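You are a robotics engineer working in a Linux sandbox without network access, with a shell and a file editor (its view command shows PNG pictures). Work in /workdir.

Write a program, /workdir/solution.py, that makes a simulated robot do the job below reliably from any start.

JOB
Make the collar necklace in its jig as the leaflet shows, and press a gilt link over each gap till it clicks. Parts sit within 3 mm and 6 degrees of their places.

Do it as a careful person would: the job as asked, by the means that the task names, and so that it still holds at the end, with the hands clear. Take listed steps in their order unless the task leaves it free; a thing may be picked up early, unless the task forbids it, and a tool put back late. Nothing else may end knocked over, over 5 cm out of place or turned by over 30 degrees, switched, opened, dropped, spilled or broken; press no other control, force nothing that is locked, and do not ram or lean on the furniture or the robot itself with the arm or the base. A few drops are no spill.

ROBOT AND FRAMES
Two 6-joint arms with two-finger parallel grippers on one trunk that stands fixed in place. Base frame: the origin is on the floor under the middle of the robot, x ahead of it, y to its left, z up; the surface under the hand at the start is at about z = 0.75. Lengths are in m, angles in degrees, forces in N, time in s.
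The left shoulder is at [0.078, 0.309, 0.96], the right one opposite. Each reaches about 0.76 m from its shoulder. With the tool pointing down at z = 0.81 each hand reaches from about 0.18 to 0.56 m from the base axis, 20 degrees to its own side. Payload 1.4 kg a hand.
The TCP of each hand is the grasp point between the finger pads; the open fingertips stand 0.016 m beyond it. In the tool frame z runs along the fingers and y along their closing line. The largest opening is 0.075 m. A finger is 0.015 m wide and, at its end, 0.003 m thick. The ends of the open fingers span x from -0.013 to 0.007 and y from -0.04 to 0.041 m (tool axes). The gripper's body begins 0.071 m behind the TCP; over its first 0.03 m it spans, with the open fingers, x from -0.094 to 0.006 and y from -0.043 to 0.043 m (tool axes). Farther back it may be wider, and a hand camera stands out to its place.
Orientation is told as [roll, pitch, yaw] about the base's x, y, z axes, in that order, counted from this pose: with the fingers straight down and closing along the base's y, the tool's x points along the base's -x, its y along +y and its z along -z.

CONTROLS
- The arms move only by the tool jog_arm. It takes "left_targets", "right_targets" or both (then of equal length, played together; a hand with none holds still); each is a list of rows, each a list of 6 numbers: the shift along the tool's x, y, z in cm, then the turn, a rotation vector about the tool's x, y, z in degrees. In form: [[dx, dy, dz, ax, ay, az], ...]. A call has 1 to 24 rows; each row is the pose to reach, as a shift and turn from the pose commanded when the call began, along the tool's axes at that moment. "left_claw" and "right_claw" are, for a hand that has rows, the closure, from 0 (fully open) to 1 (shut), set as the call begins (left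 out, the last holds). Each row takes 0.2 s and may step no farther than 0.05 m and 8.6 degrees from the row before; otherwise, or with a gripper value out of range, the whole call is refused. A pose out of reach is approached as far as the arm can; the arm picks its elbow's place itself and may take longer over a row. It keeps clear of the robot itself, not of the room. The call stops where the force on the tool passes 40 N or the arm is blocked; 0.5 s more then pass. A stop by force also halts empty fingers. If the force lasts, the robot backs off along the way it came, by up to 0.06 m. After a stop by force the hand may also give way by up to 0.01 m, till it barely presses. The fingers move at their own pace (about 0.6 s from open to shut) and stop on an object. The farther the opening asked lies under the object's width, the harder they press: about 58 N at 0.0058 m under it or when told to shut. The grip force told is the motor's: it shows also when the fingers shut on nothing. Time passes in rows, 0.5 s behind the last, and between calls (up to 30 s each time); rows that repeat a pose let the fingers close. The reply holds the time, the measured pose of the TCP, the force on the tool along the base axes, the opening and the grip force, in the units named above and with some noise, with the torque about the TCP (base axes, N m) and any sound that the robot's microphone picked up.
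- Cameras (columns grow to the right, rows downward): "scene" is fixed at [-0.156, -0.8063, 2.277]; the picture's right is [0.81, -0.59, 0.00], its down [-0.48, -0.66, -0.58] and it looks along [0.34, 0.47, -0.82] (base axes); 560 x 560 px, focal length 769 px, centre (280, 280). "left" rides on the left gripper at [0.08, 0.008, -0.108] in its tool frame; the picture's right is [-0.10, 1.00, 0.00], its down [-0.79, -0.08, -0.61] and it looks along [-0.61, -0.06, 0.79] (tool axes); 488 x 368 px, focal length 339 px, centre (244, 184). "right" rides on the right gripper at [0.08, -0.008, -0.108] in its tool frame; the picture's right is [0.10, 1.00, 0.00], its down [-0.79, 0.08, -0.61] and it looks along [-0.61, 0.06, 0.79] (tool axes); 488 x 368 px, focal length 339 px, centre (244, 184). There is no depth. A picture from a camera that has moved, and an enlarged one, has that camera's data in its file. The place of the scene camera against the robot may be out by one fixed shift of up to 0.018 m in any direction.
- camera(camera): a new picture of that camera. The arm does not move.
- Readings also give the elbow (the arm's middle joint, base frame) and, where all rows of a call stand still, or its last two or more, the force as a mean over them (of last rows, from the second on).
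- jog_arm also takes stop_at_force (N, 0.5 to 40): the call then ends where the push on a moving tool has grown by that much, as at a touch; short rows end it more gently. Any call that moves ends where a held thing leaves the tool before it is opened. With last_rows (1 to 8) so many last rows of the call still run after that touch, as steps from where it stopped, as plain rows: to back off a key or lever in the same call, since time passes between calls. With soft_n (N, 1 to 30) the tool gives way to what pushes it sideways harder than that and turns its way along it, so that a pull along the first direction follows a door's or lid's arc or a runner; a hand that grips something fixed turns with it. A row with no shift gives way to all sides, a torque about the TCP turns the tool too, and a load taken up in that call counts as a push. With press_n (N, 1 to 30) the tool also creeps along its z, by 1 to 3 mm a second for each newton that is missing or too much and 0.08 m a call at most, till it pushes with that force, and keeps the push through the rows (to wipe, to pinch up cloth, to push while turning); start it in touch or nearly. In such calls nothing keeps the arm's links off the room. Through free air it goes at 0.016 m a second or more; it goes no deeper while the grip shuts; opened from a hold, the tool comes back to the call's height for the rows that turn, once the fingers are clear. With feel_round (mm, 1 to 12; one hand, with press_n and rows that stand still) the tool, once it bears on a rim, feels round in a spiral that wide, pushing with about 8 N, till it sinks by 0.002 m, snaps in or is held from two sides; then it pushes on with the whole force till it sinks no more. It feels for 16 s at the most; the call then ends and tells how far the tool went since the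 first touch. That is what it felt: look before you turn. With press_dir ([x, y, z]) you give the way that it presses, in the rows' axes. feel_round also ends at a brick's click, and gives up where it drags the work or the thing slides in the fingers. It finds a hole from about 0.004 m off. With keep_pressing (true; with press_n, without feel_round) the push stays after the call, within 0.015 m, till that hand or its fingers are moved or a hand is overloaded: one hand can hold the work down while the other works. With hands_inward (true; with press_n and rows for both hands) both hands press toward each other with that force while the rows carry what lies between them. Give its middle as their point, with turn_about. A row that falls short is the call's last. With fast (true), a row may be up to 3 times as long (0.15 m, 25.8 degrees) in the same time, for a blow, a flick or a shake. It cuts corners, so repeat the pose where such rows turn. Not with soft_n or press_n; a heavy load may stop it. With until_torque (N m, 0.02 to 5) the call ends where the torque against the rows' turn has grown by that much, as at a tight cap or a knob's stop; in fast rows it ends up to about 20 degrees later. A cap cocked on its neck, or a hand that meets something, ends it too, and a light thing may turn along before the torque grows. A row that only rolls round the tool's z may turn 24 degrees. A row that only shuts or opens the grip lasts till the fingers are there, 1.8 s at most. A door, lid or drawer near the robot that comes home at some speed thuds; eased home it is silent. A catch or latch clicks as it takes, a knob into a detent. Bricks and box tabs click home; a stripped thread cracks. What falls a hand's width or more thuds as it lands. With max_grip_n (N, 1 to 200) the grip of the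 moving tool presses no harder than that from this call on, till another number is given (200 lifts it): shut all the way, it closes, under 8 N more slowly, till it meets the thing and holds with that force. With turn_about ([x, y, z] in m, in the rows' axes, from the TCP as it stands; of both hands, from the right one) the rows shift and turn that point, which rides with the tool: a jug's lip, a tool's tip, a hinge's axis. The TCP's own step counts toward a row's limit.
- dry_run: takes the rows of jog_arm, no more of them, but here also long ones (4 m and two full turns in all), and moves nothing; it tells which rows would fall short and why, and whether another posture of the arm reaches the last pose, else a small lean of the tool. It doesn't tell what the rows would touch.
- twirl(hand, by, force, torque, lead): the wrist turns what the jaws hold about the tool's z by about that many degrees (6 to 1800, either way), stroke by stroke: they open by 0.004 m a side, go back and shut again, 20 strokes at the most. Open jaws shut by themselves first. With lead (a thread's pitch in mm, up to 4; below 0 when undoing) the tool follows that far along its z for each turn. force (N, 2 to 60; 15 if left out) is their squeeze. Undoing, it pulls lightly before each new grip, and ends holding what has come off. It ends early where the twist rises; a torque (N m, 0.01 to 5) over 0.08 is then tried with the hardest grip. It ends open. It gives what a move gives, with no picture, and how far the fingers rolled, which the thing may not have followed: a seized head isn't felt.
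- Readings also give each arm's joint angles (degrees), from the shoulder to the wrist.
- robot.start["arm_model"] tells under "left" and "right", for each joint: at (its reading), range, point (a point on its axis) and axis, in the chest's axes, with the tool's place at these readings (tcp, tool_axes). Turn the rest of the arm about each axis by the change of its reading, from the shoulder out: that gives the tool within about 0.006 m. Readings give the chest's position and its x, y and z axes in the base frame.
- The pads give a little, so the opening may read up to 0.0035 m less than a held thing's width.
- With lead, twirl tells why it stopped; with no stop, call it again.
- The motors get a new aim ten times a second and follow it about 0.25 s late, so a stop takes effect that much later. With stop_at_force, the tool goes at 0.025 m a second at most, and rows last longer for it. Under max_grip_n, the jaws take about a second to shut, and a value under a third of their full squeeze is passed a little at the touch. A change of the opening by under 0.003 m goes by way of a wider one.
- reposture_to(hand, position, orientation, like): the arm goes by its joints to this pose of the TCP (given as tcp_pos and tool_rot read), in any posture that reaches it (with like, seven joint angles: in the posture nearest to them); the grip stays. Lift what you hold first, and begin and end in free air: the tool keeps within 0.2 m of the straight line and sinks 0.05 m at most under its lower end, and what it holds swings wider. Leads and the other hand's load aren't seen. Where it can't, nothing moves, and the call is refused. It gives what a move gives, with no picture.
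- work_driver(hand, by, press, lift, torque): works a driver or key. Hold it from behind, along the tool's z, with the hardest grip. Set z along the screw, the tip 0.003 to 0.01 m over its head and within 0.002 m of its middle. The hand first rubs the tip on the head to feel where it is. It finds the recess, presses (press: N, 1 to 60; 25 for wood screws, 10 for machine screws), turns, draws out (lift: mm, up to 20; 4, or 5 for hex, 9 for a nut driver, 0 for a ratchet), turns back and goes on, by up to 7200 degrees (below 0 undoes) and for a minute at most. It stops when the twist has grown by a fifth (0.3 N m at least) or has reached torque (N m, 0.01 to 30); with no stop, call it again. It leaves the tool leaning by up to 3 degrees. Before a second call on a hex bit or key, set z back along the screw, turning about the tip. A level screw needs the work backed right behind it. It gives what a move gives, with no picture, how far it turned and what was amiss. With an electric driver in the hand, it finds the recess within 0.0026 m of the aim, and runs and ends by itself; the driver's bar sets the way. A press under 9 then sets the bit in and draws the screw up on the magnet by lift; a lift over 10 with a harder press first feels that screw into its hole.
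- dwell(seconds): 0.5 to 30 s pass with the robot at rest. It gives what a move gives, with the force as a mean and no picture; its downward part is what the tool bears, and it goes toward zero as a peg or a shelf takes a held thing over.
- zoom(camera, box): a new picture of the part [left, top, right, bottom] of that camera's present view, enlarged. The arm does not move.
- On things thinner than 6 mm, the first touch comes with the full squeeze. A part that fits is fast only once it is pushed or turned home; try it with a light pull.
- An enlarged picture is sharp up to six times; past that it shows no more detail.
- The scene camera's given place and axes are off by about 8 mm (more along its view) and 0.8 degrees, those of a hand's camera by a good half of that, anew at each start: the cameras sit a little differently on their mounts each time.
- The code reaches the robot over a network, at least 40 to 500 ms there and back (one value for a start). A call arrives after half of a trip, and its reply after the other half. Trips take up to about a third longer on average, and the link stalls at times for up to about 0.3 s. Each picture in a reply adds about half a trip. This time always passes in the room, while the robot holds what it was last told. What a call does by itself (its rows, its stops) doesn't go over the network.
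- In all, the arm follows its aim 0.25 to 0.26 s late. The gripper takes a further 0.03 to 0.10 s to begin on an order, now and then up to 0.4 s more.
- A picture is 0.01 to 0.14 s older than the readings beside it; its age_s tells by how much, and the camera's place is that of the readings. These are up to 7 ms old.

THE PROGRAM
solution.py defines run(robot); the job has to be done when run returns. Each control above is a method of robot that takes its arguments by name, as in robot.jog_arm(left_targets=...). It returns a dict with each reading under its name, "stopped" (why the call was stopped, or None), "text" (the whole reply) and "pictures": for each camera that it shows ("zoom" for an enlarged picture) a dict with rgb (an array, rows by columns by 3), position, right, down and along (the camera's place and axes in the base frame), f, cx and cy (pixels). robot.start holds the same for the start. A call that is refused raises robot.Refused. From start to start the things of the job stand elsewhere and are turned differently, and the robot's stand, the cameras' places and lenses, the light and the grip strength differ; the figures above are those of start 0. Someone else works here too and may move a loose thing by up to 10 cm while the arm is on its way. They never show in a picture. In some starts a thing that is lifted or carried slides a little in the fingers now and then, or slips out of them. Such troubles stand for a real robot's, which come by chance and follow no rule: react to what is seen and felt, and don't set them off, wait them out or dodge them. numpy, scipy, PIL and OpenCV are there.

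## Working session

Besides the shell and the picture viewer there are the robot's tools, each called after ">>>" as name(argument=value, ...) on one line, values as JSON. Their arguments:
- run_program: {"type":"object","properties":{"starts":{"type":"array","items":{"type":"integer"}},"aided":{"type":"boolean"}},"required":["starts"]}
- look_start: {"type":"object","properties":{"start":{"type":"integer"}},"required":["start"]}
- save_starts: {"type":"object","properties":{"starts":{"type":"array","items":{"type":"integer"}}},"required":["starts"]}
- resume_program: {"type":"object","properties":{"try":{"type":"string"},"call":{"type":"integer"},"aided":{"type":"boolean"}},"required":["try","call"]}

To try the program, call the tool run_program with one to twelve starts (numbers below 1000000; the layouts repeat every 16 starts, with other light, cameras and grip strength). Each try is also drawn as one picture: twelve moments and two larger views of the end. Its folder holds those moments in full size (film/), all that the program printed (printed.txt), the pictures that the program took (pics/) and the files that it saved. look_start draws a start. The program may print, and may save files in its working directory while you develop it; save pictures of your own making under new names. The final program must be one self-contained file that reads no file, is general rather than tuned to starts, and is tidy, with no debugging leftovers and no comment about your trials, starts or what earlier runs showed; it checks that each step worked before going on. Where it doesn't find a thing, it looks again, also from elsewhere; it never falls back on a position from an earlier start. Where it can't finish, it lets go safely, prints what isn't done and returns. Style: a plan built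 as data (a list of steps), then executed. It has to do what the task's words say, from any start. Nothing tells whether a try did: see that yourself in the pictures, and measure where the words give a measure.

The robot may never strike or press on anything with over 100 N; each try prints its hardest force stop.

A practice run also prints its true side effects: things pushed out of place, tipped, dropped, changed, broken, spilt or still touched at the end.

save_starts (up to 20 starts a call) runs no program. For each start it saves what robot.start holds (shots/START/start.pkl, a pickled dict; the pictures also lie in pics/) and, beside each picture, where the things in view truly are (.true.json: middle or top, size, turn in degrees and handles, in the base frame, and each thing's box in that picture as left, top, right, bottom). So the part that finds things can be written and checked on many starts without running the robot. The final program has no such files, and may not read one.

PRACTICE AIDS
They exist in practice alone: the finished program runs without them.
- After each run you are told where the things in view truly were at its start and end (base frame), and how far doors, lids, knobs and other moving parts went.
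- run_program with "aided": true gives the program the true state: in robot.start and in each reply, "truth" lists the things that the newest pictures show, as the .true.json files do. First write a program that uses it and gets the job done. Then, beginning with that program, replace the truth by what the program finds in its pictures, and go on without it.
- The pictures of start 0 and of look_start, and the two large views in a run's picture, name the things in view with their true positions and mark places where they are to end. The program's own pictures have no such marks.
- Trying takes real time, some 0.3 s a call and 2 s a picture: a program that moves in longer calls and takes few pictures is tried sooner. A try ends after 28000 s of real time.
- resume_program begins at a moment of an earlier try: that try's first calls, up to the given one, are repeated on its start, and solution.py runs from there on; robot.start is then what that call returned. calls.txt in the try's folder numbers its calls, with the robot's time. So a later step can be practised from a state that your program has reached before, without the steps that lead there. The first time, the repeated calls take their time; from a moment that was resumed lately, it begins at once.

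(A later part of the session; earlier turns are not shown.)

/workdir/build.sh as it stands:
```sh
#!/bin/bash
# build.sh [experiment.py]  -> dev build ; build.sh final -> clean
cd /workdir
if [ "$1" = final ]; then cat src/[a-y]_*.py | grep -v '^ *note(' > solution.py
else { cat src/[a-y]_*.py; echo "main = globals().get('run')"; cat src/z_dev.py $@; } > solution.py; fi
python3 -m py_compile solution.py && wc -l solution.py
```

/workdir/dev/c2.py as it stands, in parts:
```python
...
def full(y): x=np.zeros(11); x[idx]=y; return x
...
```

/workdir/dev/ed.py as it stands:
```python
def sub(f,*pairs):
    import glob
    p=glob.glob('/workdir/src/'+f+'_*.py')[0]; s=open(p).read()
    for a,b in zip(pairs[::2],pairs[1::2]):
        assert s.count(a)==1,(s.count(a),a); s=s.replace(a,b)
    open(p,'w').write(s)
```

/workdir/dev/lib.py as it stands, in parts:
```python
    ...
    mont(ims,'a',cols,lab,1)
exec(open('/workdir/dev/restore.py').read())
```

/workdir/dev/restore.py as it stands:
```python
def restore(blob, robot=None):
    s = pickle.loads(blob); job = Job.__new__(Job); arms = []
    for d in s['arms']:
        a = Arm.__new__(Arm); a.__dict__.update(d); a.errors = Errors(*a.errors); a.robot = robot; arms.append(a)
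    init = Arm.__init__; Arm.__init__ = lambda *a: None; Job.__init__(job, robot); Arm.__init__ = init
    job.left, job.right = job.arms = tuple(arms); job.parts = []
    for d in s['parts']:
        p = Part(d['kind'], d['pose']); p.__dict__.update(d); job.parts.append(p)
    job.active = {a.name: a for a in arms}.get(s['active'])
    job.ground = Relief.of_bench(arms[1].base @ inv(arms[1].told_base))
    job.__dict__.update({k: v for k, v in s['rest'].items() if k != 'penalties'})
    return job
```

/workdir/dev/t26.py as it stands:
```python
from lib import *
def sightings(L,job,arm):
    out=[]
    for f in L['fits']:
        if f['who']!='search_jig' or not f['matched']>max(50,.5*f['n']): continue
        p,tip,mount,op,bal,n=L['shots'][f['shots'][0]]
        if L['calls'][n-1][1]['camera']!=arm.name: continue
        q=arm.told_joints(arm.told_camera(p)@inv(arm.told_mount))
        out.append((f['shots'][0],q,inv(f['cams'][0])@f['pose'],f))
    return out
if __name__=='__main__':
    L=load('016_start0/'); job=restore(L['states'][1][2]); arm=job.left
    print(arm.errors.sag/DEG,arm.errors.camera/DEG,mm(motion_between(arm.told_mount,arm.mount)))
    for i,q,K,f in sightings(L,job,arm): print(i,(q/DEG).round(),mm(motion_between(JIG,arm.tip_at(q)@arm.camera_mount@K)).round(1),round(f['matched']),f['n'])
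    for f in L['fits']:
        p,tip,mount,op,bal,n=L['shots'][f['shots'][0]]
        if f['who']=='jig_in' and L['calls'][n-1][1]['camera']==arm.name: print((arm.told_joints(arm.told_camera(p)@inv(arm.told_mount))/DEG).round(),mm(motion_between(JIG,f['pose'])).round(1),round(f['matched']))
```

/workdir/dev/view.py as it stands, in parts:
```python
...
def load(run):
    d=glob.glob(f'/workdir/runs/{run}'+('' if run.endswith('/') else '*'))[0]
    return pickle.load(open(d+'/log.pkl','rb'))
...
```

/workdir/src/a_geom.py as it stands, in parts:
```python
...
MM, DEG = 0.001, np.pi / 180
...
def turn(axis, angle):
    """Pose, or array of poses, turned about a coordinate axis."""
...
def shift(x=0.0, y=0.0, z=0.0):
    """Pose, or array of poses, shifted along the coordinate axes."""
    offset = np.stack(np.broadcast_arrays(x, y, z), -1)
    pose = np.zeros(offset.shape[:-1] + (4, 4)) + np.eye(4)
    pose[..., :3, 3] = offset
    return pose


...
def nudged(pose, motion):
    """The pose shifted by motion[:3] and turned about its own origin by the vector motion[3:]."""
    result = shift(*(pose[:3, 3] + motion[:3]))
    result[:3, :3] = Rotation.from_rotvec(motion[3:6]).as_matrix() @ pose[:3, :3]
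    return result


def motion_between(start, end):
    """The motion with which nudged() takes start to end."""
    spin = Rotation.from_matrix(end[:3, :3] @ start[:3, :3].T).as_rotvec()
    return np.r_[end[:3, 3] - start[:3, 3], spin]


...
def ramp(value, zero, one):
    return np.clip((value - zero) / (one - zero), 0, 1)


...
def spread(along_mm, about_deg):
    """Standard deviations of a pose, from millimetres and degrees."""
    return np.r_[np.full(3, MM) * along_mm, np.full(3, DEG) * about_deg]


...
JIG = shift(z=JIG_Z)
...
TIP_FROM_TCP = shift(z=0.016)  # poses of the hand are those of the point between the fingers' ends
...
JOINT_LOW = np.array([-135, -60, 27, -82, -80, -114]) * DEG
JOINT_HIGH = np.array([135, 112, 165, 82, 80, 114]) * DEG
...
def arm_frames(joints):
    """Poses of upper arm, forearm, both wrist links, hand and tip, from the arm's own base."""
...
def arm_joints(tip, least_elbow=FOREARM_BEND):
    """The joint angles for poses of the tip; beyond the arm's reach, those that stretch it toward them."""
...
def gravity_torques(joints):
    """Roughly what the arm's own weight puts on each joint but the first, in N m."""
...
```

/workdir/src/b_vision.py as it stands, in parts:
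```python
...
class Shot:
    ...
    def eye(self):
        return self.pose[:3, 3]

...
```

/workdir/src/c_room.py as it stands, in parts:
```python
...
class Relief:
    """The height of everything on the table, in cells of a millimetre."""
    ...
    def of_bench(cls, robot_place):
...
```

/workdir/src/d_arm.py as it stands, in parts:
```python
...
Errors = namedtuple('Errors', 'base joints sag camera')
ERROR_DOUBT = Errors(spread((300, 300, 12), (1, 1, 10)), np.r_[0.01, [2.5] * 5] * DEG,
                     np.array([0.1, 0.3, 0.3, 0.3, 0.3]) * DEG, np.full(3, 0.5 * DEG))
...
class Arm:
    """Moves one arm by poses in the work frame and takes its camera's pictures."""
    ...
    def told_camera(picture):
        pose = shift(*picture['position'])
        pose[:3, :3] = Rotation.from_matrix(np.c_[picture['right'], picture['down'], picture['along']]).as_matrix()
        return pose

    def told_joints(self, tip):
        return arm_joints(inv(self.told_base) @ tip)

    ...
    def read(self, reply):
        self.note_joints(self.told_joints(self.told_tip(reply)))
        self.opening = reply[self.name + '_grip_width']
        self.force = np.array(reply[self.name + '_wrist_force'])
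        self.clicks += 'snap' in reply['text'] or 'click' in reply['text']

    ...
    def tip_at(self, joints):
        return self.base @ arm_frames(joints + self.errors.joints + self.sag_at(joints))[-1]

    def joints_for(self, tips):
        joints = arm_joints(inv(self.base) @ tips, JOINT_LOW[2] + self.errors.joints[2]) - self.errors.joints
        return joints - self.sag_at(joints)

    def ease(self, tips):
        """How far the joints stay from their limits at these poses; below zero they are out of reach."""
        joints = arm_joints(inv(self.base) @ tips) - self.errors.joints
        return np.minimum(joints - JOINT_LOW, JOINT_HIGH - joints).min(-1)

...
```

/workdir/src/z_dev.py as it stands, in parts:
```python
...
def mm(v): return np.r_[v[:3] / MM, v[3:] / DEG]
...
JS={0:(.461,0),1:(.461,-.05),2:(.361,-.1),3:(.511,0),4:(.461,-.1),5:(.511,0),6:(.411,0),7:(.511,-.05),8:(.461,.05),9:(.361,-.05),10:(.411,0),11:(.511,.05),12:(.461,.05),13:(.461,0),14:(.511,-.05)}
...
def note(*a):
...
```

```bash
cd /workdir/dev && cat > t32.py <<'E'
from t26 import *
def model(name,x,q,arm):
    b,j,s,cam,c,ln=x[:6],x[6:12],x[12:17],x[17:20],x[20:23],x[23:]
    base=nudged(arm.told_base,b)
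    if name!='A': q=arm_joints(shift(*c)@arm_frames(q)[-1])
    qq=q+j+np.insert(s*gravity_torques(q),0,0,axis=-1)
    F=arm_frames(qq); T=F[-1].copy()
    T[:,:3,3]+=ln[0]*F[0][:,:3,2]+ln[1]*F[1][:,:3,2]+ln[2]*F[2][:,:3,2]+ln[3]*F[4][:,:3,2]
    return base@T@nudged(np.eye(4),np.r_[0,0,0,cam])@arm.mount
E=1e-7
D={'A':np.r_[np.concatenate(ERROR_DOUBT),[E]*3,[E]*4],
   'B':np.r_[spread((300,300,E),(1,1,10)),np.concatenate(ERROR_DOUBT[1:]),[.015]*3,[E]*4],
   'C':np.r_[np.concatenate(ERROR_DOUBT),[.015]*3,[E]*4],
   'D':np.r_[np.concatenate(ERROR_DOUBT),[E]*3,[.003]*4]}
for run in ['016_start0','016_start7','016_start6']:
  L=load(run+'/'); job=restore(L['states'][2][2]); st=int(run.split('start')[1])
  for arm in job.arms:
    S=[(q,K) for i,q,K,f in sightings(L,job,arm)]; n=len(S)
    for f in L['fits']:
        p,tip,mount,op,bal,k=L['shots'][f['shots'][0]]
        if f['who']=='jig_in' and L['calls'][k-1][1]['camera']==arm.name and f['matched']>60: S.append((arm.joints_for(tip),inv(f['cams'][0])@f['pose']))
    q,K=map(np.array,zip(*S))
    q[n:]=[arm.told_joints(arm.told_camera(L['shots'][f['shots'][0]][0])@inv(arm.told_mount)) for f in L['fits'] if f['who']=='jig_in' and L['calls'][L['shots'][f['shots'][0]][5]-1][1]['camera']==arm.name and f['matched']>60]
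    for name,d in D.items():
        def res(y,sl): return np.array([mm(motion_between(JIG,T)) for T in model(name,y*d,q[sl],arm)@K[sl]])
        y=np.r_[np.concatenate(arm.errors),np.zeros(7)]/d*(d>2*E); y[2]*=name!='B'
        y=least_squares(lambda y:np.r_[(res(y,slice(n))/[.6,.6,.8,.25,.25,.15]).ravel(),y],y,method='lm').x
        r=norm(res(y,slice(None))[:,:3],axis=1); x=y*d
        print(run,arm.name,name,'fit',np.sqrt((r[:n]**2).mean()).round(2),'test',np.sqrt((r[n:]**2).mean()).round(2),r[n:].max().round(1),'base',(x[:3]/MM+np.r_[JS[st],0]/MM).round(),(x[3:6]/DEG).round(1),(x[6:12]/DEG).round(1),'c',(x[20:]/MM).round())
E
python3 t32.py
```

```text
016_start0 left A fit 2.12 test 3.69 7.8 base [23.  5. -2.] [ 0.2 -1.  -0.4] [-0.   0.3  1.8  4.4  0.5  0.6] c [ 0.  0.  0. -0. -0.  0.  0.]
016_start0 left B fit 1.99 test 3.26 6.6 base [53. -8.  0.] [ 0.5 -0.5 -0.3] [-0.  -0.2  1.4  4.2  0.6  0.8] c [-31.  12.  -1.  -0.  -0.   0.   0.]
016_start0 left C fit 1.99 test 3.26 6.6 base [53. -8.  3.] [ 0.5 -0.5 -0.3] [-0.  -0.2  1.4  4.2  0.6  0.8] c [-31.  12.  -4.  -0.  -0.   0.   0.]
016_start0 left D fit 1.97 test 2.77 5.6 base [24.  4. -1.] [ 0.3 -0.9 -0.3] [0.  0.9 0.7 4.4 0.5 0.9] c [ 0.  0.  0. -2. -2. -2.  1.]
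016_start0 right A fit 1.02 test 1.58 2.6 base [-11.   0.   1.] [-0.2 -0.5 -0.3] [ 0.  -0.1  0.7 -2.7 -0.5  0.1] c [ 0.  0.  0. -0. -0.  0. -0.]
016_start0 right B fit 1.02 test 1.58 2.6 base [-12.  -0.   0.] [-0.2 -0.4 -0.3] [-0.  -0.2  0.7 -2.7 -0.5  0.1] c [ 1.  1.  1. -0. -0.  0. -0.]
016_start0 right C fit 1.02 test 1.58 2.6 base [-12.  -0.   2.] [-0.2 -0.4 -0.3] [-0.  -0.1  0.7 -2.7 -0.5  0.1] c [ 1.  1. -1. -0. -0.  0. -0.]
016_start0 right D fit 0.97 test 1.25 2.0 base [-9.  2. -1.] [-0.3 -0.4 -0.3] [-0.  -0.1  0.6 -2.6 -0.5  0.1] c [-0. -0. -0. -1. -2.  0. -2.]
016_start7 left A fit 0.7 test 1.82 3.3 base [ 6.  1. -2.] [ 0.5 -0.1 -0.3] [-0.  -1.1  0.3  1.  -0.4 -1.9] c [ 0.  0.  0. -0. -0.  0.  0.]
016_start7 left B fit 0.67 test 1.75 3.2 base [19. -4.  0.] [ 0.5 -0.1 -0.3] [-0.  -1.2  0.3  0.9 -0.4 -1.9] c [-13.   4.  -1.  -0.  -0.   0.   0.]
016_start7 left C fit 0.67 test 1.75 3.2 base [19. -4.  1.] [ 0.5 -0.1 -0.3] [-0.  -1.2  0.3  0.9 -0.4 -1.9] c [-13.   4.  -3.  -0.  -0.   0.   0.]
016_start7 left D fit 0.59 test 1.66 3.1 base [ 7.  1. -0.] [ 0.5 -0.1 -0.3] [-0.  -1.  -0.3  0.9 -0.4 -1.9] c [-0. -0. -0. -1. -1.  0.  1.]
016_start7 right A fit 0.83 test 2.08 4.6 base [10. -3. -3.] [-0.1 -1.2  0.3] [ 0.  -0.2  1.1  1.5 -0.   2.6] c [ 0.  0.  0. -0. -0.  0.  0.]
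016_start7 right B fit 0.78 test 2.01 4.5 base [27. -5.  0.] [-0.1 -1.1  0.3] [ 0.  -0.4  1.1  1.4 -0.1  2.6] c [-17.   2.  -3.  -0.  -0.   0.   0.]
016_start7 right C fit 0.77 test 2.0 4.4 base [27. -5.  3.] [-0.1 -1.1  0.3] [ 0.  -0.3  1.1  1.4 -0.1  2.6] c [-17.   2.  -6.  -0.  -0.   0.   0.]
016_start7 right D fit 0.74 test 1.97 4.5 base [11. -3. -1.] [-0.1 -1.1  0.3] [-0.  -0.2  0.5  1.4 -0.   2.6] c [-0. -0. -0. -1. -2.  1.  1.]
016_start6 left A fit 0.56 test 1.86 3.3 base [ 1. -3.  1.] [ 0.2 -0.4 -0.5] [-0.  -0.8  0.4 -0.9 -1.1  2.6] c [ 0.  0.  0.  0. -0.  0.  0.]
016_start6 left B fit 0.56 test 1.87 3.3 base [-4. -9.  0.] [ 0.2 -0.4 -0.5] [-0.  -0.8  0.5 -1.  -1.1  2.6] c [ 5.  5.  1.  0. -0.  0.  0.]
016_start6 left C fit 0.56 test 1.87 3.3 base [-4. -9.  1.] [ 0.2 -0.4 -0.5] [-0.  -0.8  0.5 -1.  -1.1  2.6] c [ 5.  5. -1.  0. -0.  0.  0.]
016_start6 left D fit 0.55 test 1.93 3.2 base [ 1. -3.  1.] [ 0.3 -0.4 -0.5] [-0.  -0.6  0.6 -1.  -1.1  2.6] c [ 0. -0. -0.  0. -1. -0.  1.]
016_start6 right A fit 0.74 test 2.31 3.9 base [ 2. -2. -0.] [-0.2 -0.4  0.4] [ 0.  -0.5  1.  -0.4  1.   3.3] c [ 0.  0.  0.  0. -0. -0.  0.]
016_start6 right B fit 0.74 test 2.31 3.9 base [-1.  4.  0.] [-0.2 -0.4  0.4] [ 0.  -0.5  1.  -0.5  1.   3.3] c [ 3. -5. -0.  0. -0. -0.  0.]
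016_start6 right C fit 0.74 test 2.31 3.9 base [-1.  4.  0.] [-0.2 -0.4  0.4] [ 0.  -0.5  1.  -0.5  1.   3.3] c [ 3. -5. -1.  0. -0. -0.  0.]
016_start6 right D fit 0.69 test 2.63 4.4 base [ 1. -2. -0.] [-0.3 -0.3  0.4] [-0.  -0.3  1.2 -0.5  1.   3.3] c [ 0.  0.  0.  1. -0. -1.  1.]
```

```bash
cd /workdir/dev && cat > t33.py <<'E'
from t26 import *
EX=dict(gain=np.full(6,.02),quad=np.full(6,.02),scale=np.full(2,.02),rad=np.full(2,.02),mount=np.full(3,.005),damp=np.r_[.02,.02,.02,.05],sat=np.r_[.02,.02,.02,.2])
def jac(q):
    F=arm_frames(q); tip=F[-1][:,:3,3]; O=[np.zeros_like(tip)]+[f[:,:3,3] for f in F[:5]]; A=[np.tile([0,0,1.],(len(q),1))]+[f[:,:3,a] for f,a in zip(F,(Y,Y,Y,X,Z))]
    return np.stack([np.c_[np.cross(a,tip-o),a] for a,o in zip(A,O)],-1)
def model(names,x,q,K,arm):
    b,j,s,cam=x[:6],x[6:12],x[12:17],x[17:20]; e={}; k=20
    for n in names: e[n]=x[k:k+len(EX[n])]; k+=len(EX[n])
    base=nudged(arm.told_base,b); q0=q-np.array([0,30,90,60,0,0])*DEG
    qq=q+j+np.insert(s*gravity_torques(q),0,0,axis=-1)+e.get('gain',0)*q0+e.get('quad',0)*q0**2
    if 'damp' in e:
        J=jac(qq); qq=qq+(J.swapaxes(1,2)@np.linalg.solve(J@J.swapaxes(1,2)+np.eye(6)*(.03+e['damp'][3])**2,np.r_[e['damp'][:3],0,0,0][:,None]))[...,0]
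    if 'sat' in e: qq=arm_joints(shift(*e['sat'][:3])@arm_frames(qq)[-1],.4+e['sat'][3])
    T=arm_frames(qq)[-1].copy()
    if 'rad' in e: T[:,:3,3]+=turn(Z,q[:,0])[:,:3,:2]@e['rad']
    K=K.copy()
    if 'scale' in e: K[:,:3,3]*=1+e['scale'][[0,0,1]]
    return base@T@nudged(np.eye(4),np.r_[e.get('mount',np.zeros(3)),cam])@arm.mount@K
for run in sys.argv[1:]:
  L=load(run+'/'); job=restore(L['states'][2][2]); st=int(run.split('start')[1])
  for arm in job.arms:
    S=[(q,K) for i,q,K,f in sightings(L,job,arm)]; n=len(S)
    for f in L['fits']:
        p,tip,mount,op,bal,k=L['shots'][f['shots'][0]]
        if f['who']=='jig_in' and L['calls'][k-1][1]['camera']==arm.name and f['matched']>60: S.append((arm.told_joints(arm.told_camera(p)@inv(arm.told_mount)),inv(f['cams'][0])@f['pose']))
    q,K=map(np.array,zip(*S))
    for names in [()]+[(k,) for k in EX]+[('gain','quad')]:
        d=np.concatenate([*ERROR_DOUBT]+[EX[k] for k in names])
        def res(y):
            T=model(names,y*d,q,K,arm); return np.c_[(T[:,:3,3]-JIG[:3,3])/MM,Rotation.from_matrix(T[:,:3,:3]).as_rotvec()/DEG*(np.arange(len(q))<n)[:,None]]
        y=np.r_[np.concatenate(arm.errors),np.zeros(len(d)-20)]/d
        y=least_squares(lambda y:np.r_[(res(y)/[.6,.6,1,.25,.25,.15]).ravel(),y],y,method='lm').x
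        r=norm(res(y)[:,:3],axis=1); x=y*d
        print(run,arm.name,names,'fit',np.sqrt((r[:n]**2).mean()).round(2),'test',np.sqrt((r[n:]**2).mean()).round(2),r[n:].max().round(1),'rot',np.sqrt((res(y)[:n,3:]**2).mean()).round(2),'base',(x[:3]/MM+np.r_[JS[st],0]/MM).round(),(x[6:12]/DEG).round(1),(x[20:]/MM).round())
E
python3 t33.py 016_start0 016_start7
```

```text
016_start0 left () fit 3.01 test 2.38 5.4 rot 0.24 base [20.  5. -5.] [ 0.   1.  -0.6  5.5  0.5  0.8] []
016_start0 left ('gain',) fit 2.16 test 2.2 4.6 rot 0.17 base [21.  4. -5.] [-0.   2.4  0.3  5.   0.5  0.9] [ -8.  12. -16. -12.  -2.  -1.]
016_start0 left ('quad',) fit 2.42 test 1.91 3.9 rot 0.19 base [21.  4.  3.] [0.  1.4 0.3 3.5 0.3 0.9] [  5. -23.  24. -10.  13.   1.]
016_start0 left ('scale',) fit 2.37 test 1.99 3.7 rot 0.18 base [19.  6. -1.] [-0.   0.8  0.5  5.1  0.5  1. ] [24.  8.]
016_start0 left ('rad',) fit 2.67 test 2.1 4.3 rot 0.24 base [25.  1.  0.] [-0.   2.3 -1.6  5.   0.6  0.7] [-12.   2.]
016_start0 left ('mount',) fit 2.93 test 2.35 5.2 rot 0.2 base [19.  6. -2.] [ 0.   1.2 -0.8  5.3  0.5  0.6] [-0.  0.  3.]
016_start0 left ('damp',) fit 1.7 test 1.64 4.7 rot 0.14 base [5. 2. 1.] [ 0.  -0.5  1.6  4.3  0.8  0.5] [21.  2. -3.  3.]
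016_start0 left ('sat',) fit 3.01 test 2.38 5.4 rot 0.24 base [22.  5. -1.] [ 0.   1.  -0.6  5.5  0.5  0.8] [-2.  0. -4.  0.]
016_start0 left ('gain', 'quad') fit 2.2 test 1.89 3.9 rot 0.15 base [22.  4. -1.] [-0.   1.   0.5  4.2  0.4  0.9] [-11.  -5.  -8. -14.  -4.  -1.  -3. -14.  20.  -8.   8.   1.]
016_start0 right () fit 1.13 test 1.28 1.9 rot 0.11 base [-11.  -0.   1.] [-0.  -0.   0.1 -2.7 -0.5  0.4] []
016_start0 right ('gain',) fit 0.97 test 0.79 1.2 rot 0.09 base [-11.  -1.  -1.] [ 0.   0.6 -0.6 -2.3 -0.5  0.3] [ -7.  -1.  -8. -11.  -9.  -1.]
016_start0 right ('quad',) fit 1.15 test 1.05 1.6 rot 0.09 base [-11.  -0.   3.] [-0.   0.2  0.  -2.9 -0.5  0.2] [-3. -7.  6. -4. -1.  0.]
016_start0 right ('scale',) fit 1.09 test 0.83 1.2 rot 0.1 base [-12.  -0.   2.] [-0.  -0.1  0.3 -2.6 -0.5  0.1] [15.  3.]
016_start0 right ('rad',) fit 1.1 test 1.12 1.6 rot 0.1 base [-9.  1.  3.] [ 0.   0.4 -0.2 -2.8 -0.5  0.3] [-4. -0.]
016_start0 right ('mount',) fit 1.11 test 1.28 1.9 rot 0.11 base [-11.  -0.   2.] [-0.  -0.1  0.2 -2.7 -0.5  0.1] [0. 0. 0.]
016_start0 right ('damp',) fit 1.13 test 1.0 1.4 rot 0.1 base [-12.  -3.   3.] [-0.  -0.4  0.4 -2.7 -0.5  0.2] [ 3.  4. -2. 34.]
016_start0 right ('sat',) fit 1.13 test 1.28 1.9 rot 0.11 base [-9. -0.  0.] [ 0.  -0.   0.1 -2.7 -0.5  0.4] [-2. -0.  1.  0.]
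016_start0 right ('gain', 'quad') fit 0.96 test 0.79 1.2 rot 0.09 base [-11.  -0.  -1.] [ 0.   0.4 -0.2 -2.4 -0.5  0.2] [-10.  -3.  -8. -12.  -8.  -1.   2.  -2.   2.  -4.   1.   0.]
016_start7 left () fit 0.87 test 1.44 2.9 rot 0.15 base [6. 1. 0.] [-0.  -0.7  1.2  0.7 -0.4 -2.2] []
016_start7 left ('gain',) fit 0.71 test 1.31 2.5 rot 0.1 base [ 6.  2. -0.] [-0.  -0.2  0.9  0.7 -0.4 -2.2] [-8. -2. -4. -2. -8. -1.]
016_start7 left ('quad',) fit 0.74 test 1.39 2.8 rot 0.11 base [ 5.  1. -0.] [-0.  -0.3  0.4  0.7 -0.4 -2.2] [ 4. -6.  3.  4.  7.  1.]
016_start7 left ('scale',) fit 0.76 test 1.39 2.7 rot 0.13 base [6. 1. 0.] [-0.  -1.   1.1  0.8 -0.4 -2.1] [7. 2.]
016_start7 left ('rad',) fit 0.81 test 1.33 2.7 rot 0.11 base [ 9. -0.  1.] [-0.  -0.4  0.9  0.7 -0.4 -2.1] [-5. -1.]
016_start7 left ('mount',) fit 0.85 test 1.4 2.9 rot 0.13 base [6. 2. 2.] [ 0.  -0.6  1.1  0.6 -0.4 -1.8] [ 0. -1.  2.]
016_start7 left ('damp',) fit 0.76 test 1.36 2.7 rot 0.12 base [ 6.  3. -0.] [ 0.  -1.4  1.4  0.7 -0.4 -2.1] [ 2. -3. -1. 58.]
016_start7 left ('sat',) fit 0.87 test 1.44 2.9 rot 0.15 base [8. 1. 0.] [ 0.  -0.7  1.2  0.7 -0.4 -2.2] [-2.  0.  0.  0.]
016_start7 left ('gain', 'quad') fit 0.64 test 1.21 2.5 rot 0.11 base [ 5.  2. -0.] [-0.   0.2  0.4  0.7 -0.4 -2.2] [-20.   1.  -3.   1.  -9.  -1.  -8.  -1.  -1.   4.  -2.   1.]
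016_start7 right () fit 1.36 test 1.55 3.2 rot 0.17 base [ 8. -2. -3.] [-0.   0.6  0.3  1.5 -0.   2.4] []
016_start7 right ('gain',) fit 1.02 test 1.46 2.9 rot 0.13 base [ 7. -2. -2.] [ 0.   0.5  0.6  1.2 -0.   2.3] [-9. -4. -5. -1. -3. -0.]
016_start7 right ('quad',) fit 1.2 test 1.47 3.2 rot 0.15 base [ 8. -1. -1.] [ 0.   0.5  0.4  1.1 -0.   2.4] [-4. -8.  6. -1.  2. -1.]
016_start7 right ('scale',) fit 1.1 test 1.48 3.2 rot 0.12 base [ 7. -2. -3.] [-0.   0.3  0.5  1.5 -0.   2.2] [5. 4.]
016_start7 right ('rad',) fit 1.14 test 1.5 3.0 rot 0.13 base [11.  1. -2.] [ 0.   0.5 -0.1  1.6 -0.1  2.3] [-5. -1.]
016_start7 right ('mount',) fit 1.35 test 1.53 3.3 rot 0.16 base [ 8. -2. -3.] [ 0.   0.7  0.3  1.5 -0.   2. ] [-0.  0.  0.]
016_start7 right ('damp',) fit 1.08 test 1.47 3.0 rot 0.13 base [  8.   1. -12.] [-0.   0.4  0.7  1.  -0.1  2.4] [ 2. -2. 12. 43.]
016_start7 right ('sat',) fit 1.36 test 1.55 3.2 rot 0.17 base [10. -2. -1.] [ 0.   0.6  0.3  1.5 -0.   2.4] [-2.  0. -2.  0.]
016_start7 right ('gain', 'quad') fit 1.05 test 1.41 3.0 rot 0.14 base [ 7. -2. -1.] [ 0.   0.7  0.4  0.9 -0.1  2.4] [-16.  -2.  -4.   0.  -1.  -0.   8.  -5.   3.   1.   6.  -1.]
```

```bash
cd /workdir/dev && cat > t34.py <<'E'
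from t26 import *
def jac(q,w):
    F=arm_frames(q); tip=(F[-1]@inv(TIP_FROM_TCP))[:,:3,3]; O=[np.zeros_like(tip)]+[f[:,:3,3] for f in F[:5]]; A=[np.tile([0,0,1.],(len(q),1))]+[f[:,:3,a] for f,a in zip(F,(Y,Y,Y,X,Z))]
    return np.stack([np.c_[np.cross(a,tip-o),a*w] for a,o in zip(A,O)],-1)
def model(lam,w,x,q,K,arm):
    b,j,s,cam=x[:6],x[6:12],x[12:17],x[17:20]
    off=lambda q:q+j+np.insert(s*gravity_torques(q),0,0,axis=-1)
    qa=arm_joints(shift(.34,0,0)@turn(Y,np.pi)@TIP_FROM_TCP); c=((arm_frames(qa)[-1]-arm_frames(off(qa))[-1])@inv(TIP_FROM_TCP))[:3,3]
    qq=off(q); base=nudged(arm.told_base,b)
    if lam:
        J=jac(qq if w>0 else q,abs(w)); qq=qq+(J.swapaxes(1,2)@np.linalg.solve(J@J.swapaxes(1,2)+np.eye(6)*lam**2,np.r_[c,0,0,0][:,None]))[...,0]
    K=K.copy(); K[:,:3,3]*=1+x[[20,20,21]]
    return base@arm_frames(qq)[-1]@nudged(np.eye(4),np.r_[0,0,0,cam])@arm.mount@K
for run in sys.argv[1:]:
  L=load(run+'/'); job=restore(L['states'][2][2]); st=int(run.split('start')[1])
  for arm in job.arms:
    S=[(q,K) for i,q,K,f in sightings(L,job,arm)]; n=len(S); P=[JIG[:,3]]*n
    for f in L['fits']:
        p,tip,mount,op,bal,k=L['shots'][f['shots'][0]]
        if f['who']=='jig_in' and L['calls'][k-1][1]['camera']==arm.name and f['matched']>60: S.append((arm.told_joints(arm.told_camera(p)@inv(arm.told_mount)),inv(f['cams'][0])@f['pose']))
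    q,K=map(np.array,zip(*S)); out=[]
    for lam,w,sc in [(0,1,0),(.02,1,0),(.035,1,0),(.05,1,0),(.035,-1,0),(.035,1,1)]:
        d=np.r_[np.concatenate(ERROR_DOUBT),[1e-7+.01*sc]*2]
        def res(y,sl=slice(None)):
            T=model(lam,w,y*d,q[sl],K[sl],arm); return np.c_[(T[:,:3,3]-JIG[:3,3])/MM,Rotation.from_matrix(T[:,:3,:3]).as_rotvec()/DEG]
        y=np.r_[np.concatenate(arm.errors),0,0]/d
        y=least_squares(lambda y:np.r_[(res(y,slice(n))/[.6,.6,1,.25,.25,.15]).ravel(),y],y,method='lm').x
        r=norm(res(y)[:,:3],axis=1); x=y*d
        print(run,arm.name,lam,w,'fit',np.sqrt((r[:n]**2).mean()).round(2),'test',np.sqrt((r[n:]**2).mean()).round(2),r[n:].max().round(1),res(y)[n:,:3].mean(0).round(1),'base',(x[:3]/MM+np.r_[JS[st],0]/MM).round(),(x[20:]/MM).round())
E
python3 t34.py 016_start0 016_start7
```

```text
016_start0 left 0 1 fit 2.13 test 3.71 7.8 [ 0.5 -1.2 -1.9] base [23.  5. -2.] [-0.  0.]
016_start0 left 0.02 1 fit 1.38 test 2.36 6.1 [-0.7 -0.1 -1.2] base [ 1.  2. -3.] [-0. -0.]
016_start0 left 0.035 1 fit 1.49 test 2.36 6.2 [-0.8  0.1 -1.1] base [ 2.  2. -2.] [-0. -0.]
016_start0 left 0.05 1 fit 1.6 test 2.51 6.7 [-1.   0.4 -1. ] base [ 4.  2. -1.] [-0. -0.]
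016_start0 left 0.035 -1 fit 1.48 test 2.38 6.2 [-0.7  0.1 -1.1] base [ 3.  3. -3.] [-0. -0.]
016_start0 left 0.035 1 fit 1.29 test 2.7 5.0 [-0.4 -0.3 -1.4] base [ 2.  0. -4.] [-17.  -7.]
016_start0 right 0 1 fit 1.02 test 1.57 2.6 [ 0.7 -0.1 -0.6] base [-11.   0.   1.] [-0. -0.]
016_start0 right 0.02 1 fit 1.01 test 1.56 2.5 [ 0.6 -0.1 -0.7] base [-1.  2. -2.] [ 0. -0.]
016_start0 right 0.035 1 fit 1.15 test 1.85 3.1 [ 0.7  0.  -0.7] base [-2.  1. -4.] [0. 0.]
016_start0 right 0.05 1 fit 1.28 test 2.16 3.9 [ 0.9  0.2 -0.6] base [-3.  2. -4.] [0. 0.]
016_start0 right 0.035 -1 fit 1.16 test 1.83 3.1 [ 0.7  0.  -0.7] base [-2.  1. -4.] [0. 0.]
016_start0 right 0.035 1 fit 1.14 test 1.24 1.8 [ 0.5 -0.1 -0.5] base [-2.  1. -2.] [11.  2.]
016_start7 left 0 1 fit 0.71 test 1.84 3.4 [ 0.4 -0.3 -0.9] base [ 6.  1. -2.] [-0.  0.]
016_start7 left 0.02 1 fit 0.67 test 1.78 3.2 [ 0.2 -0.2 -0.8] base [-0.  0.  0.] [-0.  0.]
016_start7 left 0.035 1 fit 0.66 test 1.81 3.1 [-0.  -0.1 -0.8] base [1. 0. 0.] [-0.  0.]
016_start7 left 0.05 1 fit 0.66 test 1.87 3.1 [-0.2  0.  -0.8] base [1. 0. 1.] [-0.  0.]
016_start7 left 0.035 -1 fit 0.66 test 1.81 3.1 [ 0.  -0.1 -0.8] base [1. 0. 0.] [-0.  0.]
016_start7 left 0.035 1 fit 0.61 test 1.88 3.1 [-0.4 -0.  -0.7] base [1. 1. 1.] [4. 3.]
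016_start7 right 0 1 fit 0.84 test 2.08 4.6 [-0.1  1.1 -0.4] base [10. -3. -3.] [-0.  0.]
016_start7 right 0.02 1 fit 0.88 test 1.96 4.3 [-0.3  0.9 -0.1] base [ 1. -1. -6.] [-0.  0.]
016_start7 right 0.035 1 fit 0.98 test 1.98 4.3 [-0.4  0.8 -0.1] base [ 2. -1. -5.] [-0.  0.]
016_start7 right 0.05 1 fit 1.1 test 2.03 4.5 [-0.5  0.7 -0. ] base [ 3. -1. -5.] [-0.  0.]
016_start7 right 0.035 -1 fit 1.0 test 2.0 4.3 [-0.3  0.8 -0.1] base [ 2. -1. -5.] [-0.  0.]
016_start7 right 0.035 1 fit 0.95 test 2.13 4.6 [-0.6  0.8  0.1] base [ 2. -1. -4.] [5. 3.]
```

```bash
cd /workdir/dev && cat > /tmp/e.py <<'E'
import sys; sys.path.insert(0,'/workdir/dev')
from ed import sub
sub('d','''        self.errors = Errors(*(np.zeros_like(doubt) for doubt in ERROR_DOUBT))
''','''        self.errors = Errors(*(np.zeros_like(doubt) for doubt in ERROR_DOUBT))
        self.robot_place = None
''','''        """How far the joints stay from their limits at these poses; below zero they are out of reach."""
        joints = arm_joints(inv(self.base) @ tips) - self.errors.joints
        return np.minimum(joints - JOINT_LOW, JOINT_HIGH - joints).min(-1)
''','''        """How far the joints, as read and in truth, stay from their limits; below zero a pose is out of reach."""
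        joints = arm_joints(inv(self.base) @ tips)[None] - self.errors.joints
        if self.robot_place is not None:
            joints = np.array([joints[0], arm_joints(inv(self.robot_place @ self.told_base) @ tips)])
        margins = np.minimum(joints - JOINT_LOW, JOINT_HIGH - joints).min(-1)
        inward = INWARD_SWING + self.side * joints[..., 0]
        bent = 2 * DEG + 0.35 * (joints[..., 2] - JOINT_LOW[2])
        return np.min([margins, inward, bent], axis=(0, 1))
''','''    def sag_at(self, joints):
''','''    @property
    def anchor(self):
        """Where in the work frame the hand is when it is at the place at which its reading is true."""
        posture = self.told_joints(shift(*ANCHOR * [1, self.side, 1]) @ turn(Y, np.pi) @ TIP_FROM_TCP)
        return (self.tip_at(posture) @ inv(TIP_FROM_TCP))[:2, 3]

    def sag_at(self, joints):
''','''BACKLASH = 0.13 * DEG  # of the first joint
''','''BACKLASH = 0.13 * DEG  # of the first joint
ANCHOR = np.array([0.4, 0.3, 0.96])  # where the left hand's place is read truly when it points down
''')
sub('a','''WIDEST = 0.075
''','''INWARD_SWING = 64 * DEG  # how far the robot lets an arm cross in front of its trunk
WIDEST = 0.075
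''')
sub('e','''for q, K, _ in sightings], 0))
''','''for q, K, _ in sightings], 0))
        left, right = self.left.anchor, self.right.anchor
        place = shift(*(left + right) / 2) @ turn(Z, -np.arctan2(*left - right)) @ shift(-ANCHOR[X])
        self.left.robot_place = self.right.robot_place = place
        self.ground = Relief.of_bench(place)
        note('place', mm(motion_between(np.eye(4), place)))
''','''abs(postures[:, 4:]).sum(1)
''','''abs(postures[:, 4:]).sum(1)
        cost += 2 * ramp(arm.ease(tips), 10 * DEG, 2 * DEG)
''')
E
python3 /tmp/e.py && python3 - <<'E'
import re
p='/workdir/dev/restore.py'; s=open(p).read()
s=s.replace("a = Arm.__new__(Arm); a.__dict__","a = Arm.__new__(Arm); a.robot_place = None; a.__dict__").replace("Relief.of_bench(arms[1].base @ inv(arms[1].told_base))","Relief.of_bench(arms[1].base @ inv(arms[1].told_base) if arms[1].robot_place is None else arms[1].robot_place)")
open(p,'w').write(s)
E
python3 t13.py "[7]"; python3 t13.py "[11]"
```

```text
LAYOUT 7 (0.511, -0.05)
white [-155. -236.] ['0.2rw57p-0'] 0.1
red [-70. 271.] ['0.7lw34p-0', '6.4lw34p-20>-20@-135,110', '4.8lw34p-40', '7.1lw34p-20>-20@-135,110'] 6.3
red [ 86. 190.] ['9.7lw59p-40>-40@-135,110', '9.5lw59p-40>-40@-135,110', '13.9lw59p-40>-40@-135,110', '10.8lw59p-40>-40@-135,110'] 11.1
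red [-149.  356.] ['0.6lw34p-0', '2.1lw34p-30', '10.8lw34p-0>-0@-135,110', '7.1lw34p-0>-0@-135,110'] 6.1
red [-23. 185.] ['0.7lw34p-10', '6.4lw34p-20>-20@-135,110', '4.8lw34p-40', '7.1lw34p-20>-20@-135,110'] 5.0
red [-75. 386.] ['4.4lw34p-24', '6.4lw34p-34>-40@-135,110', '4.8lw34p-34', '7.1lw34p-43>-50@-135,110'] 5.7
red [  9. 374.] ['4.4lw34p-2', '9.4lw59p-12>10@-135,110', '13.8lw59p-12>10@-135,110', '10.2lw59p-22>-0@-135,110'] 7.4
red [-118.  190.] ['0.6lw34p-0', '2.1lw34p-30', '10.8lw34p-10>-10@-135,110', '7.1lw34p-10>-10@-135,110'] 6.2
red [ 62. 321.] ['1.4lw34p-20', '6.4lw34p-20>-20@-135,110', '4.8lw34p-40', '7.1lw34p-20>-20@-135,110'] 4.7
link [ 188. -346.] -1 ['26.4rw12p-40>-40@-135,-110', '27.1rw12p-40>-40@-135,-110', '26.8rw12p-40>-40@-135,-110'] 13.4
link [ 100. -158.] 1 ['2.3rw29p-35', '2.5rw29p-40', '2.6rw29p-35'] 0.1
link [ 165. -236.] 0 ['14.8rw29p-40>-40@-135,-310', '15.5rw29p-40>-40@-135,-310', '15.2rw29p-40>-40@-135,-310'] 13.8
link [-163. -142.] 1 ['0.3rw29p-20', '1.1rw29p-35', '0.7rw29p-20'] 0.2
link [ -73. -251.] -1 ['17.2rw29p-50>28@-135,-110', '17.9rw29p-50>28@-135,-110', '17.5rw29p-50>28@-135,-110'] 14.0
link [  -2. -384.] 1 ['0.5rw29p-15', '1.5rw29p-35', '1.0rw29p-20'] 0.1
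link [-124. -348.] 1 ['0.3rw29p-20', '1.1rw29p-35', '0.7rw29p-20'] 0.1
LAYOUT 11 (0.511, 0.05)
white [-164. -186.] ['2.0lw57p-20'] 0.0
red [-122.  367.] ['0.2lw34p-0', '6.6lw34p-20>-20@-135,-110', '3.1lw34p-30', '8.1lw34p-20>-20@-135,-110'] 6.6
red [ 86. 190.] ['9.3lw59p-50>-50@-100,160', '9.7lw59p-50>-50@-135,-110', '12.2lw59p-50>-50@0,0', '12.1lw59p-20>-10@-135,-110'] 11.3
red [-174.   77.] ['0.2lw34p-0', '1.4rw34p-0', '3.1lw34p-30', '2.4rw34p-30'] 0.2
red [-126.  268.] ['0.2lw34p-0', '2.3lw34p-10', '3.1lw34p-30', '6.4lw34p30'] 3.0
red [ 55. 364.] ['0.9lw34p-20', '6.6lw34p-20>-20@-135,-110', '3.1lw34p-30', '8.1lw34p-20>-20@-135,-110'] 5.7
red [-21. 284.] ['0.2lw34p-0', '6.6lw34p-20>-20@-135,-110', '3.1lw34p-30', '8.1lw34p-20>-20@-135,-110'] 6.6
red [-172.  168.] ['0.2lw34p-0', '0.8lw34p-10', '3.1lw34p-30', '6.4lw34p30'] 3.1
red [ 86. 290.] ['9.3lw59p-40>-40@-100,160', '9.7lw59p-40>-40@-135,-110', '12.2lw59p-40>-40@0,0', '12.0lw59p-20>-10@-135,-110'] 12.7
link [ 112. -273.] 1 ['2.4rw12p-30', '10.3rw12p-40>-40@-30,-305', '2.4rw12p-30'] 4.4
link [  78. -345.] 0 ['15.5rw29p-50>-50@-135,-210', '16.5rw29p-50>-50@-135,-210', '16.0rw29p-50>-50@-135,-210'] 12.9
link [ 158. -232.] 1 ['3.8rw12p-40', '11.3rw12p-40>-40@-30,-305', '3.8rw12p-40'] 4.6
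link [ -13. -354.] 1 ['1.3rw29p-30', '2.3rw29p-45', '1.8rw29p-30'] 0.1
link [-189.   -5.] 1 ['0.3lw29p-20', '1.8lw29p-30', '1.6lw29p-30'] 0.1
link [  59. -401.] -1 ['19.1rw29p-45>23@-135,-210', '20.2rw29p-45>23@-135,-210', '19.6rw29p-45>23@-135,-210'] 12.9
link [   9. -156.] 1 ['2.8rw29p-25', '6.8lw29p-35', '4.4rw12p-20'] 4.6
```

```bash
cd /workdir && ./build.sh
```

```text
1632 solution.py
```

```bash
cd /workdir && ls runs | tail -5 && grep -c robot_place solution.py && wc -l solution.py
```

```text
015_start7
016_start0
016_start2
016_start6
016_start7
6
1632 solution.py
```

>>> run_program(starts=[0,1,3,4], aided=true)

```text
start 0: the program ran to its end; ended at 1409 s after 801 calls; force stops 0; side effects: none; picture: runs/017_start0/film.png
truly, at the start (base frame, m): centre plaque middle [0.335, -0.347, 0.763], turned -108.0 degrees; painted plaque middle [0.397, 0.357, 0.763], turned -82.0 degrees; painted plaque middle [0.566, 0.23, 0.763], turned -95.0 degrees; painted plaque middle [0.296, 0.336, 0.763], turned -46.0 degrees; painted plaque middle [0.471, 0.211, 0.763], turned -101.0 degrees; painted plaque middle [0.411, 0.19, 0.763], turned 90.0 degrees; painted plaque middle [0.498, 0.335, 0.763], turned 36.0 degrees; painted plaque middle [0.327, 0.197, 0.763], turned -94.0 degrees; painted plaque middle [0.59, 0.367, 0.763], turned 97.0 degrees; gilt link middle [0.571, -0.235, 0.767], turned -19.0 degrees; gilt link middle [0.627, -0.252, 0.758], turned -97.0 degrees; gilt link middle [0.626, -0.283, 0.758], turned -156.0 degrees; gilt link middle [0.461, -0.227, 0.766], turned -61.0 degrees; gilt link middle [0.305, -0.165, 0.766], turned -122.0 degrees; gilt link middle [0.48, -0.299, 0.768], turned -173.0 degrees;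 gilt link middle [0.335, -0.233, 0.766], turned 169.0 degrees
truly, at the end (base frame, m): centre plaque middle [0.37, 0.001, 0.775], turned 90.0 degrees; painted plaque middle [0.4, 0.052, 0.775], turned 50.0 degrees; painted plaque middle [0.446, -0.077, 0.775], turned 170.0 degrees; painted plaque middle [0.5, -0.067, 0.775], turned -151.0 degrees; painted plaque middle [0.535, 0.027, 0.775], turned -70.0 degrees; painted plaque middle [0.535, -0.027, 0.775], turned -111.0 degrees; painted plaque middle [0.5, 0.069, 0.775], turned -31.0 degrees; painted plaque middle [0.448, 0.079, 0.775], turned 10.0 degrees; painted plaque middle [0.399, -0.05, 0.775], turned 130.0 degrees; gilt link middle [0.578, -0.227, 0.764], turned -27.0 degrees; gilt link middle [0.519, -0.048, 0.783], turned -110.0 degrees; gilt link middle [0.422, -0.064, 0.783], turned -10.0 degrees; gilt link middle [0.474, 0.076, 0.783], turned 10.0 degrees; gilt link middle [0.389, 0.027, 0.783], turned -90.0 degrees; gilt link middle [0.537, 0.0, 0.783], turned 109.0 degrees; gilt link middle [0.519, 0.049, 0.783], turned 149.0 degrees

start 1: the program ran to its end; ended at 1939 s after 1149 calls; force stops 2, the hardest at 46 N; side effects: none; picture: runs/017_start1/film.png
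truly, at the start (base frame, m): centre plaque middle [0.318, -0.339, 0.763], turned -166.0 degrees; painted plaque middle [0.417, 0.316, 0.763], turned -105.0 degrees; painted plaque middle [0.567, 0.312, 0.763], turned -22.0 degrees; painted plaque middle [0.294, 0.162, 0.763], turned 38.0 degrees; painted plaque middle [0.507, 0.136, 0.763], turned 102.0 degrees; painted plaque middle [0.305, 0.273, 0.763], turned -160.0 degrees; painted plaque middle [0.405, 0.124, 0.763], turned -42.0 degrees; painted plaque middle [0.29, 0.085, 0.763], turned -82.0 degrees; painted plaque middle [0.521, 0.221, 0.763], turned 125.0 degrees; gilt link middle [0.582, -0.282, 0.766], turned 8.0 degrees; gilt link middle [0.568, -0.406, 0.766], turned 20.0 degrees; gilt link middle [0.516, -0.281, 0.764], turned -155.0 degrees; gilt link middle [0.45, -0.333, 0.766], turned 126.0 degrees; gilt link middle [0.295, -0.259, 0.766], turned -37.0 degrees; gilt link middle [0.52, -0.429, 0.761], turned 56.0 degrees; gilt link middle [0.4, -0.267, 0.764], turned 99.0 degrees
truly, at the end (base frame, m): centre plaque middle [0.37, -0.048, 0.775], turned 90.0 degrees; painted plaque middle [0.401, 0.003, 0.775], turned 49.0 degrees; painted plaque middle [0.447, -0.127, 0.775], turned 169.0 degrees; painted plaque middle [0.5, -0.118, 0.775], turned -151.0 degrees; painted plaque middle [0.536, -0.023, 0.775], turned -71.0 degrees; painted plaque middle [0.535, -0.077, 0.775], turned -111.0 degrees; painted plaque middle [0.501, 0.019, 0.775], turned -31.0 degrees; painted plaque middle [0.448, 0.029, 0.775], turned 10.0 degrees; painted plaque middle [0.4, -0.099, 0.775], turned 129.0 degrees; gilt link middle [0.537, -0.05, 0.783], turned 109.0 degrees; gilt link middle [0.52, -0.001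, 0.783], turned 150.0 degrees; gilt link middle [0.519, -0.099, 0.783], turned -111.0 degrees; gilt link middle [0.475, 0.026, 0.783], turned -171.0 degrees; gilt link middle [0.424, 0.017, 0.783], turned 49.0 degrees; gilt link middle [0.473, -0.124, 0.783], turned 29.0 degrees; gilt link middle [0.389, -0.074, 0.783], turned -51.0 degrees

start 3: the program ran to its end; ended at 1952 s after 1037 calls; force stops 0; side effects: collar link on the floor; picture: runs/017_start3/film.png
truly, at the start (base frame, m): centre plaque middle [0.466, -0.39, 0.76], turned 156.0 degrees; painted plaque middle [0.383, 0.381, 0.761], turned -73.0 degrees; painted plaque middle [0.612, 0.203, 0.763], turned -90.0 degrees; painted plaque middle [0.405, 0.282, 0.763], turned 42.0 degrees; painted plaque middle [0.331, 0.214, 0.762], turned -87.0 degrees; painted plaque middle [0.417, 0.192, 0.763], turned 21.0 degrees; painted plaque middle [0.535, 0.21, 0.763], turned 152.0 degrees; painted plaque middle [0.476, 0.3, 0.763], turned -104.0 degrees; painted plaque middle [0.588, 0.292, 0.763], turned 94.0 degrees; gilt link middle [0.601, -0.18, 0.768], turned -70.0 degrees; gilt link middle [0.693, -0.214, 0.758], turned 50.0 degrees; gilt link middle [0.692, -0.338, 0.758], turned -160.0 degrees; gilt link middle [0.491, -0.246, 0.768], turned 54.0 degrees; gilt link middle [0.519, -0.18, 0.766], turned 58.0 degrees; gilt link middle [0.431, -0.163, 0.766], turned -13.0 degrees; gilt link middle [0.391, -0.317, 0.766], turned 34.0 degrees
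truly, at the end (base frame, m): centre plaque middle [0.42, 0.002, 0.775], turned 89.0 degrees; painted plaque middle [0.45, 0.052, 0.775], turned 50.0 degrees; painted plaque middle [0.496, -0.076, 0.775], turned 169.0 degrees; painted plaque middle [0.55, 0.068, 0.775], turned -31.0 degrees; painted plaque middle [0.584, 0.027, 0.775], turned -71.0 degrees; painted plaque middle [0.497, 0.078, 0.775], turned 9.0 degrees; gilt link middle [0.601, -0.18, 0.768], turned -70.0 degrees; gilt link middle [0.692, -0.338, 0.758], turned -160.0 degrees; gilt link middle [0.491, -0.246, 0.768], turned 53.0 degrees; gilt link middle [0.519, -0.18, 0.766], turned 58.0 degrees; gilt link middle [0.391, -0.317, 0.766], turned 34.0 degrees; gilt link middle [0.548, -0.338, 0.767], turned -60.0 degrees; cotton bud middle [0.685, -0.36, 0.752], turned 70.0 degrees; blue paint jar lid middle [0.725, -0.275, 0.785], turned -80.0 degrees; blue paint jar middle [0.725, -0.275, 0.768], turned -80.0 degrees; cotton bud middle [0.708, -0.385, 0.752], turned 81.0 degrees

start 4: the program ran to its end; ended at 1540 s after 758 calls; force stops 0; side effects: none; picture: runs/017_start4/film.png
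truly, at the start (base frame, m): centre plaque middle [0.305, -0.32, 0.763], turned -106.0 degrees; painted plaque middle [0.359, 0.278, 0.762], turned 89.0 degrees; painted plaque middle [0.547, 0.09, 0.763], turned 90.0 degrees; painted plaque middle [0.291, 0.08, 0.763], turned -6.0 degrees; painted plaque middle [0.479, 0.09, 0.763], turned 90.0 degrees; painted plaque middle [0.298, 0.166, 0.763], turned 173.0 degrees; painted plaque middle [0.392, 0.177, 0.763], turned -27.0 degrees; painted plaque middle [0.48, 0.276, 0.762], turned -37.0 degrees; painted plaque middle [0.547, 0.19, 0.763], turned 90.0 degrees; gilt link middle [0.634, -0.31, 0.758], turned 34.0 degrees; gilt link middle [0.629, -0.445, 0.758], turned 7.0 degrees; gilt link middle [0.496, -0.502, 0.758], turned 104.0 degrees; gilt link middle [0.311, -0.408, 0.766], turned 170.0 degrees; gilt link middle [0.37, -0.418, 0.766], turned -153.0 degrees; gilt link middle [0.434, -0.499, 0.758], turned -75.0 degrees; gilt link middle [0.305, -0.147, 0.766], turned 2.0 degrees
truly, at the end (base frame, m): centre plaque middle [0.37, -0.1, 0.775], turned 90.0 degrees; painted plaque middle [0.4, -0.15, 0.775], turned 130.0 degrees; painted plaque middle [0.446, -0.021, 0.775], turned 11.0 degrees; painted plaque middle [0.499, -0.031, 0.775], turned -30.0 degrees; painted plaque middle [0.534, -0.072, 0.775], turned -70.0 degrees; painted plaque middle [0.534, -0.126, 0.775], turned -110.0 degrees; painted plaque middle [0.5, -0.167, 0.775], turned -150.0 degrees; painted plaque middle [0.447, -0.177, 0.775], turned 170.0 degrees; gilt link middle [0.634, -0.31, 0.758], turned 34.0 degrees; gilt link middle [0.629, -0.445, 0.758], turned 7.0 degrees; gilt link middle [0.496, -0.502, 0.758], turned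 104.0 degrees; gilt link middle [0.311, -0.408, 0.766], turned 170.0 degrees; gilt link middle [0.37, -0.418, 0.766], turned -153.0 degrees; gilt link middle [0.434, -0.499, 0.758], turned -75.0 degrees; gilt link middle [0.471, -0.466, 0.766], turned 9.0 degrees; gilt link middle [0.496, -0.338, 0.768], turned 78.0 degrees
```

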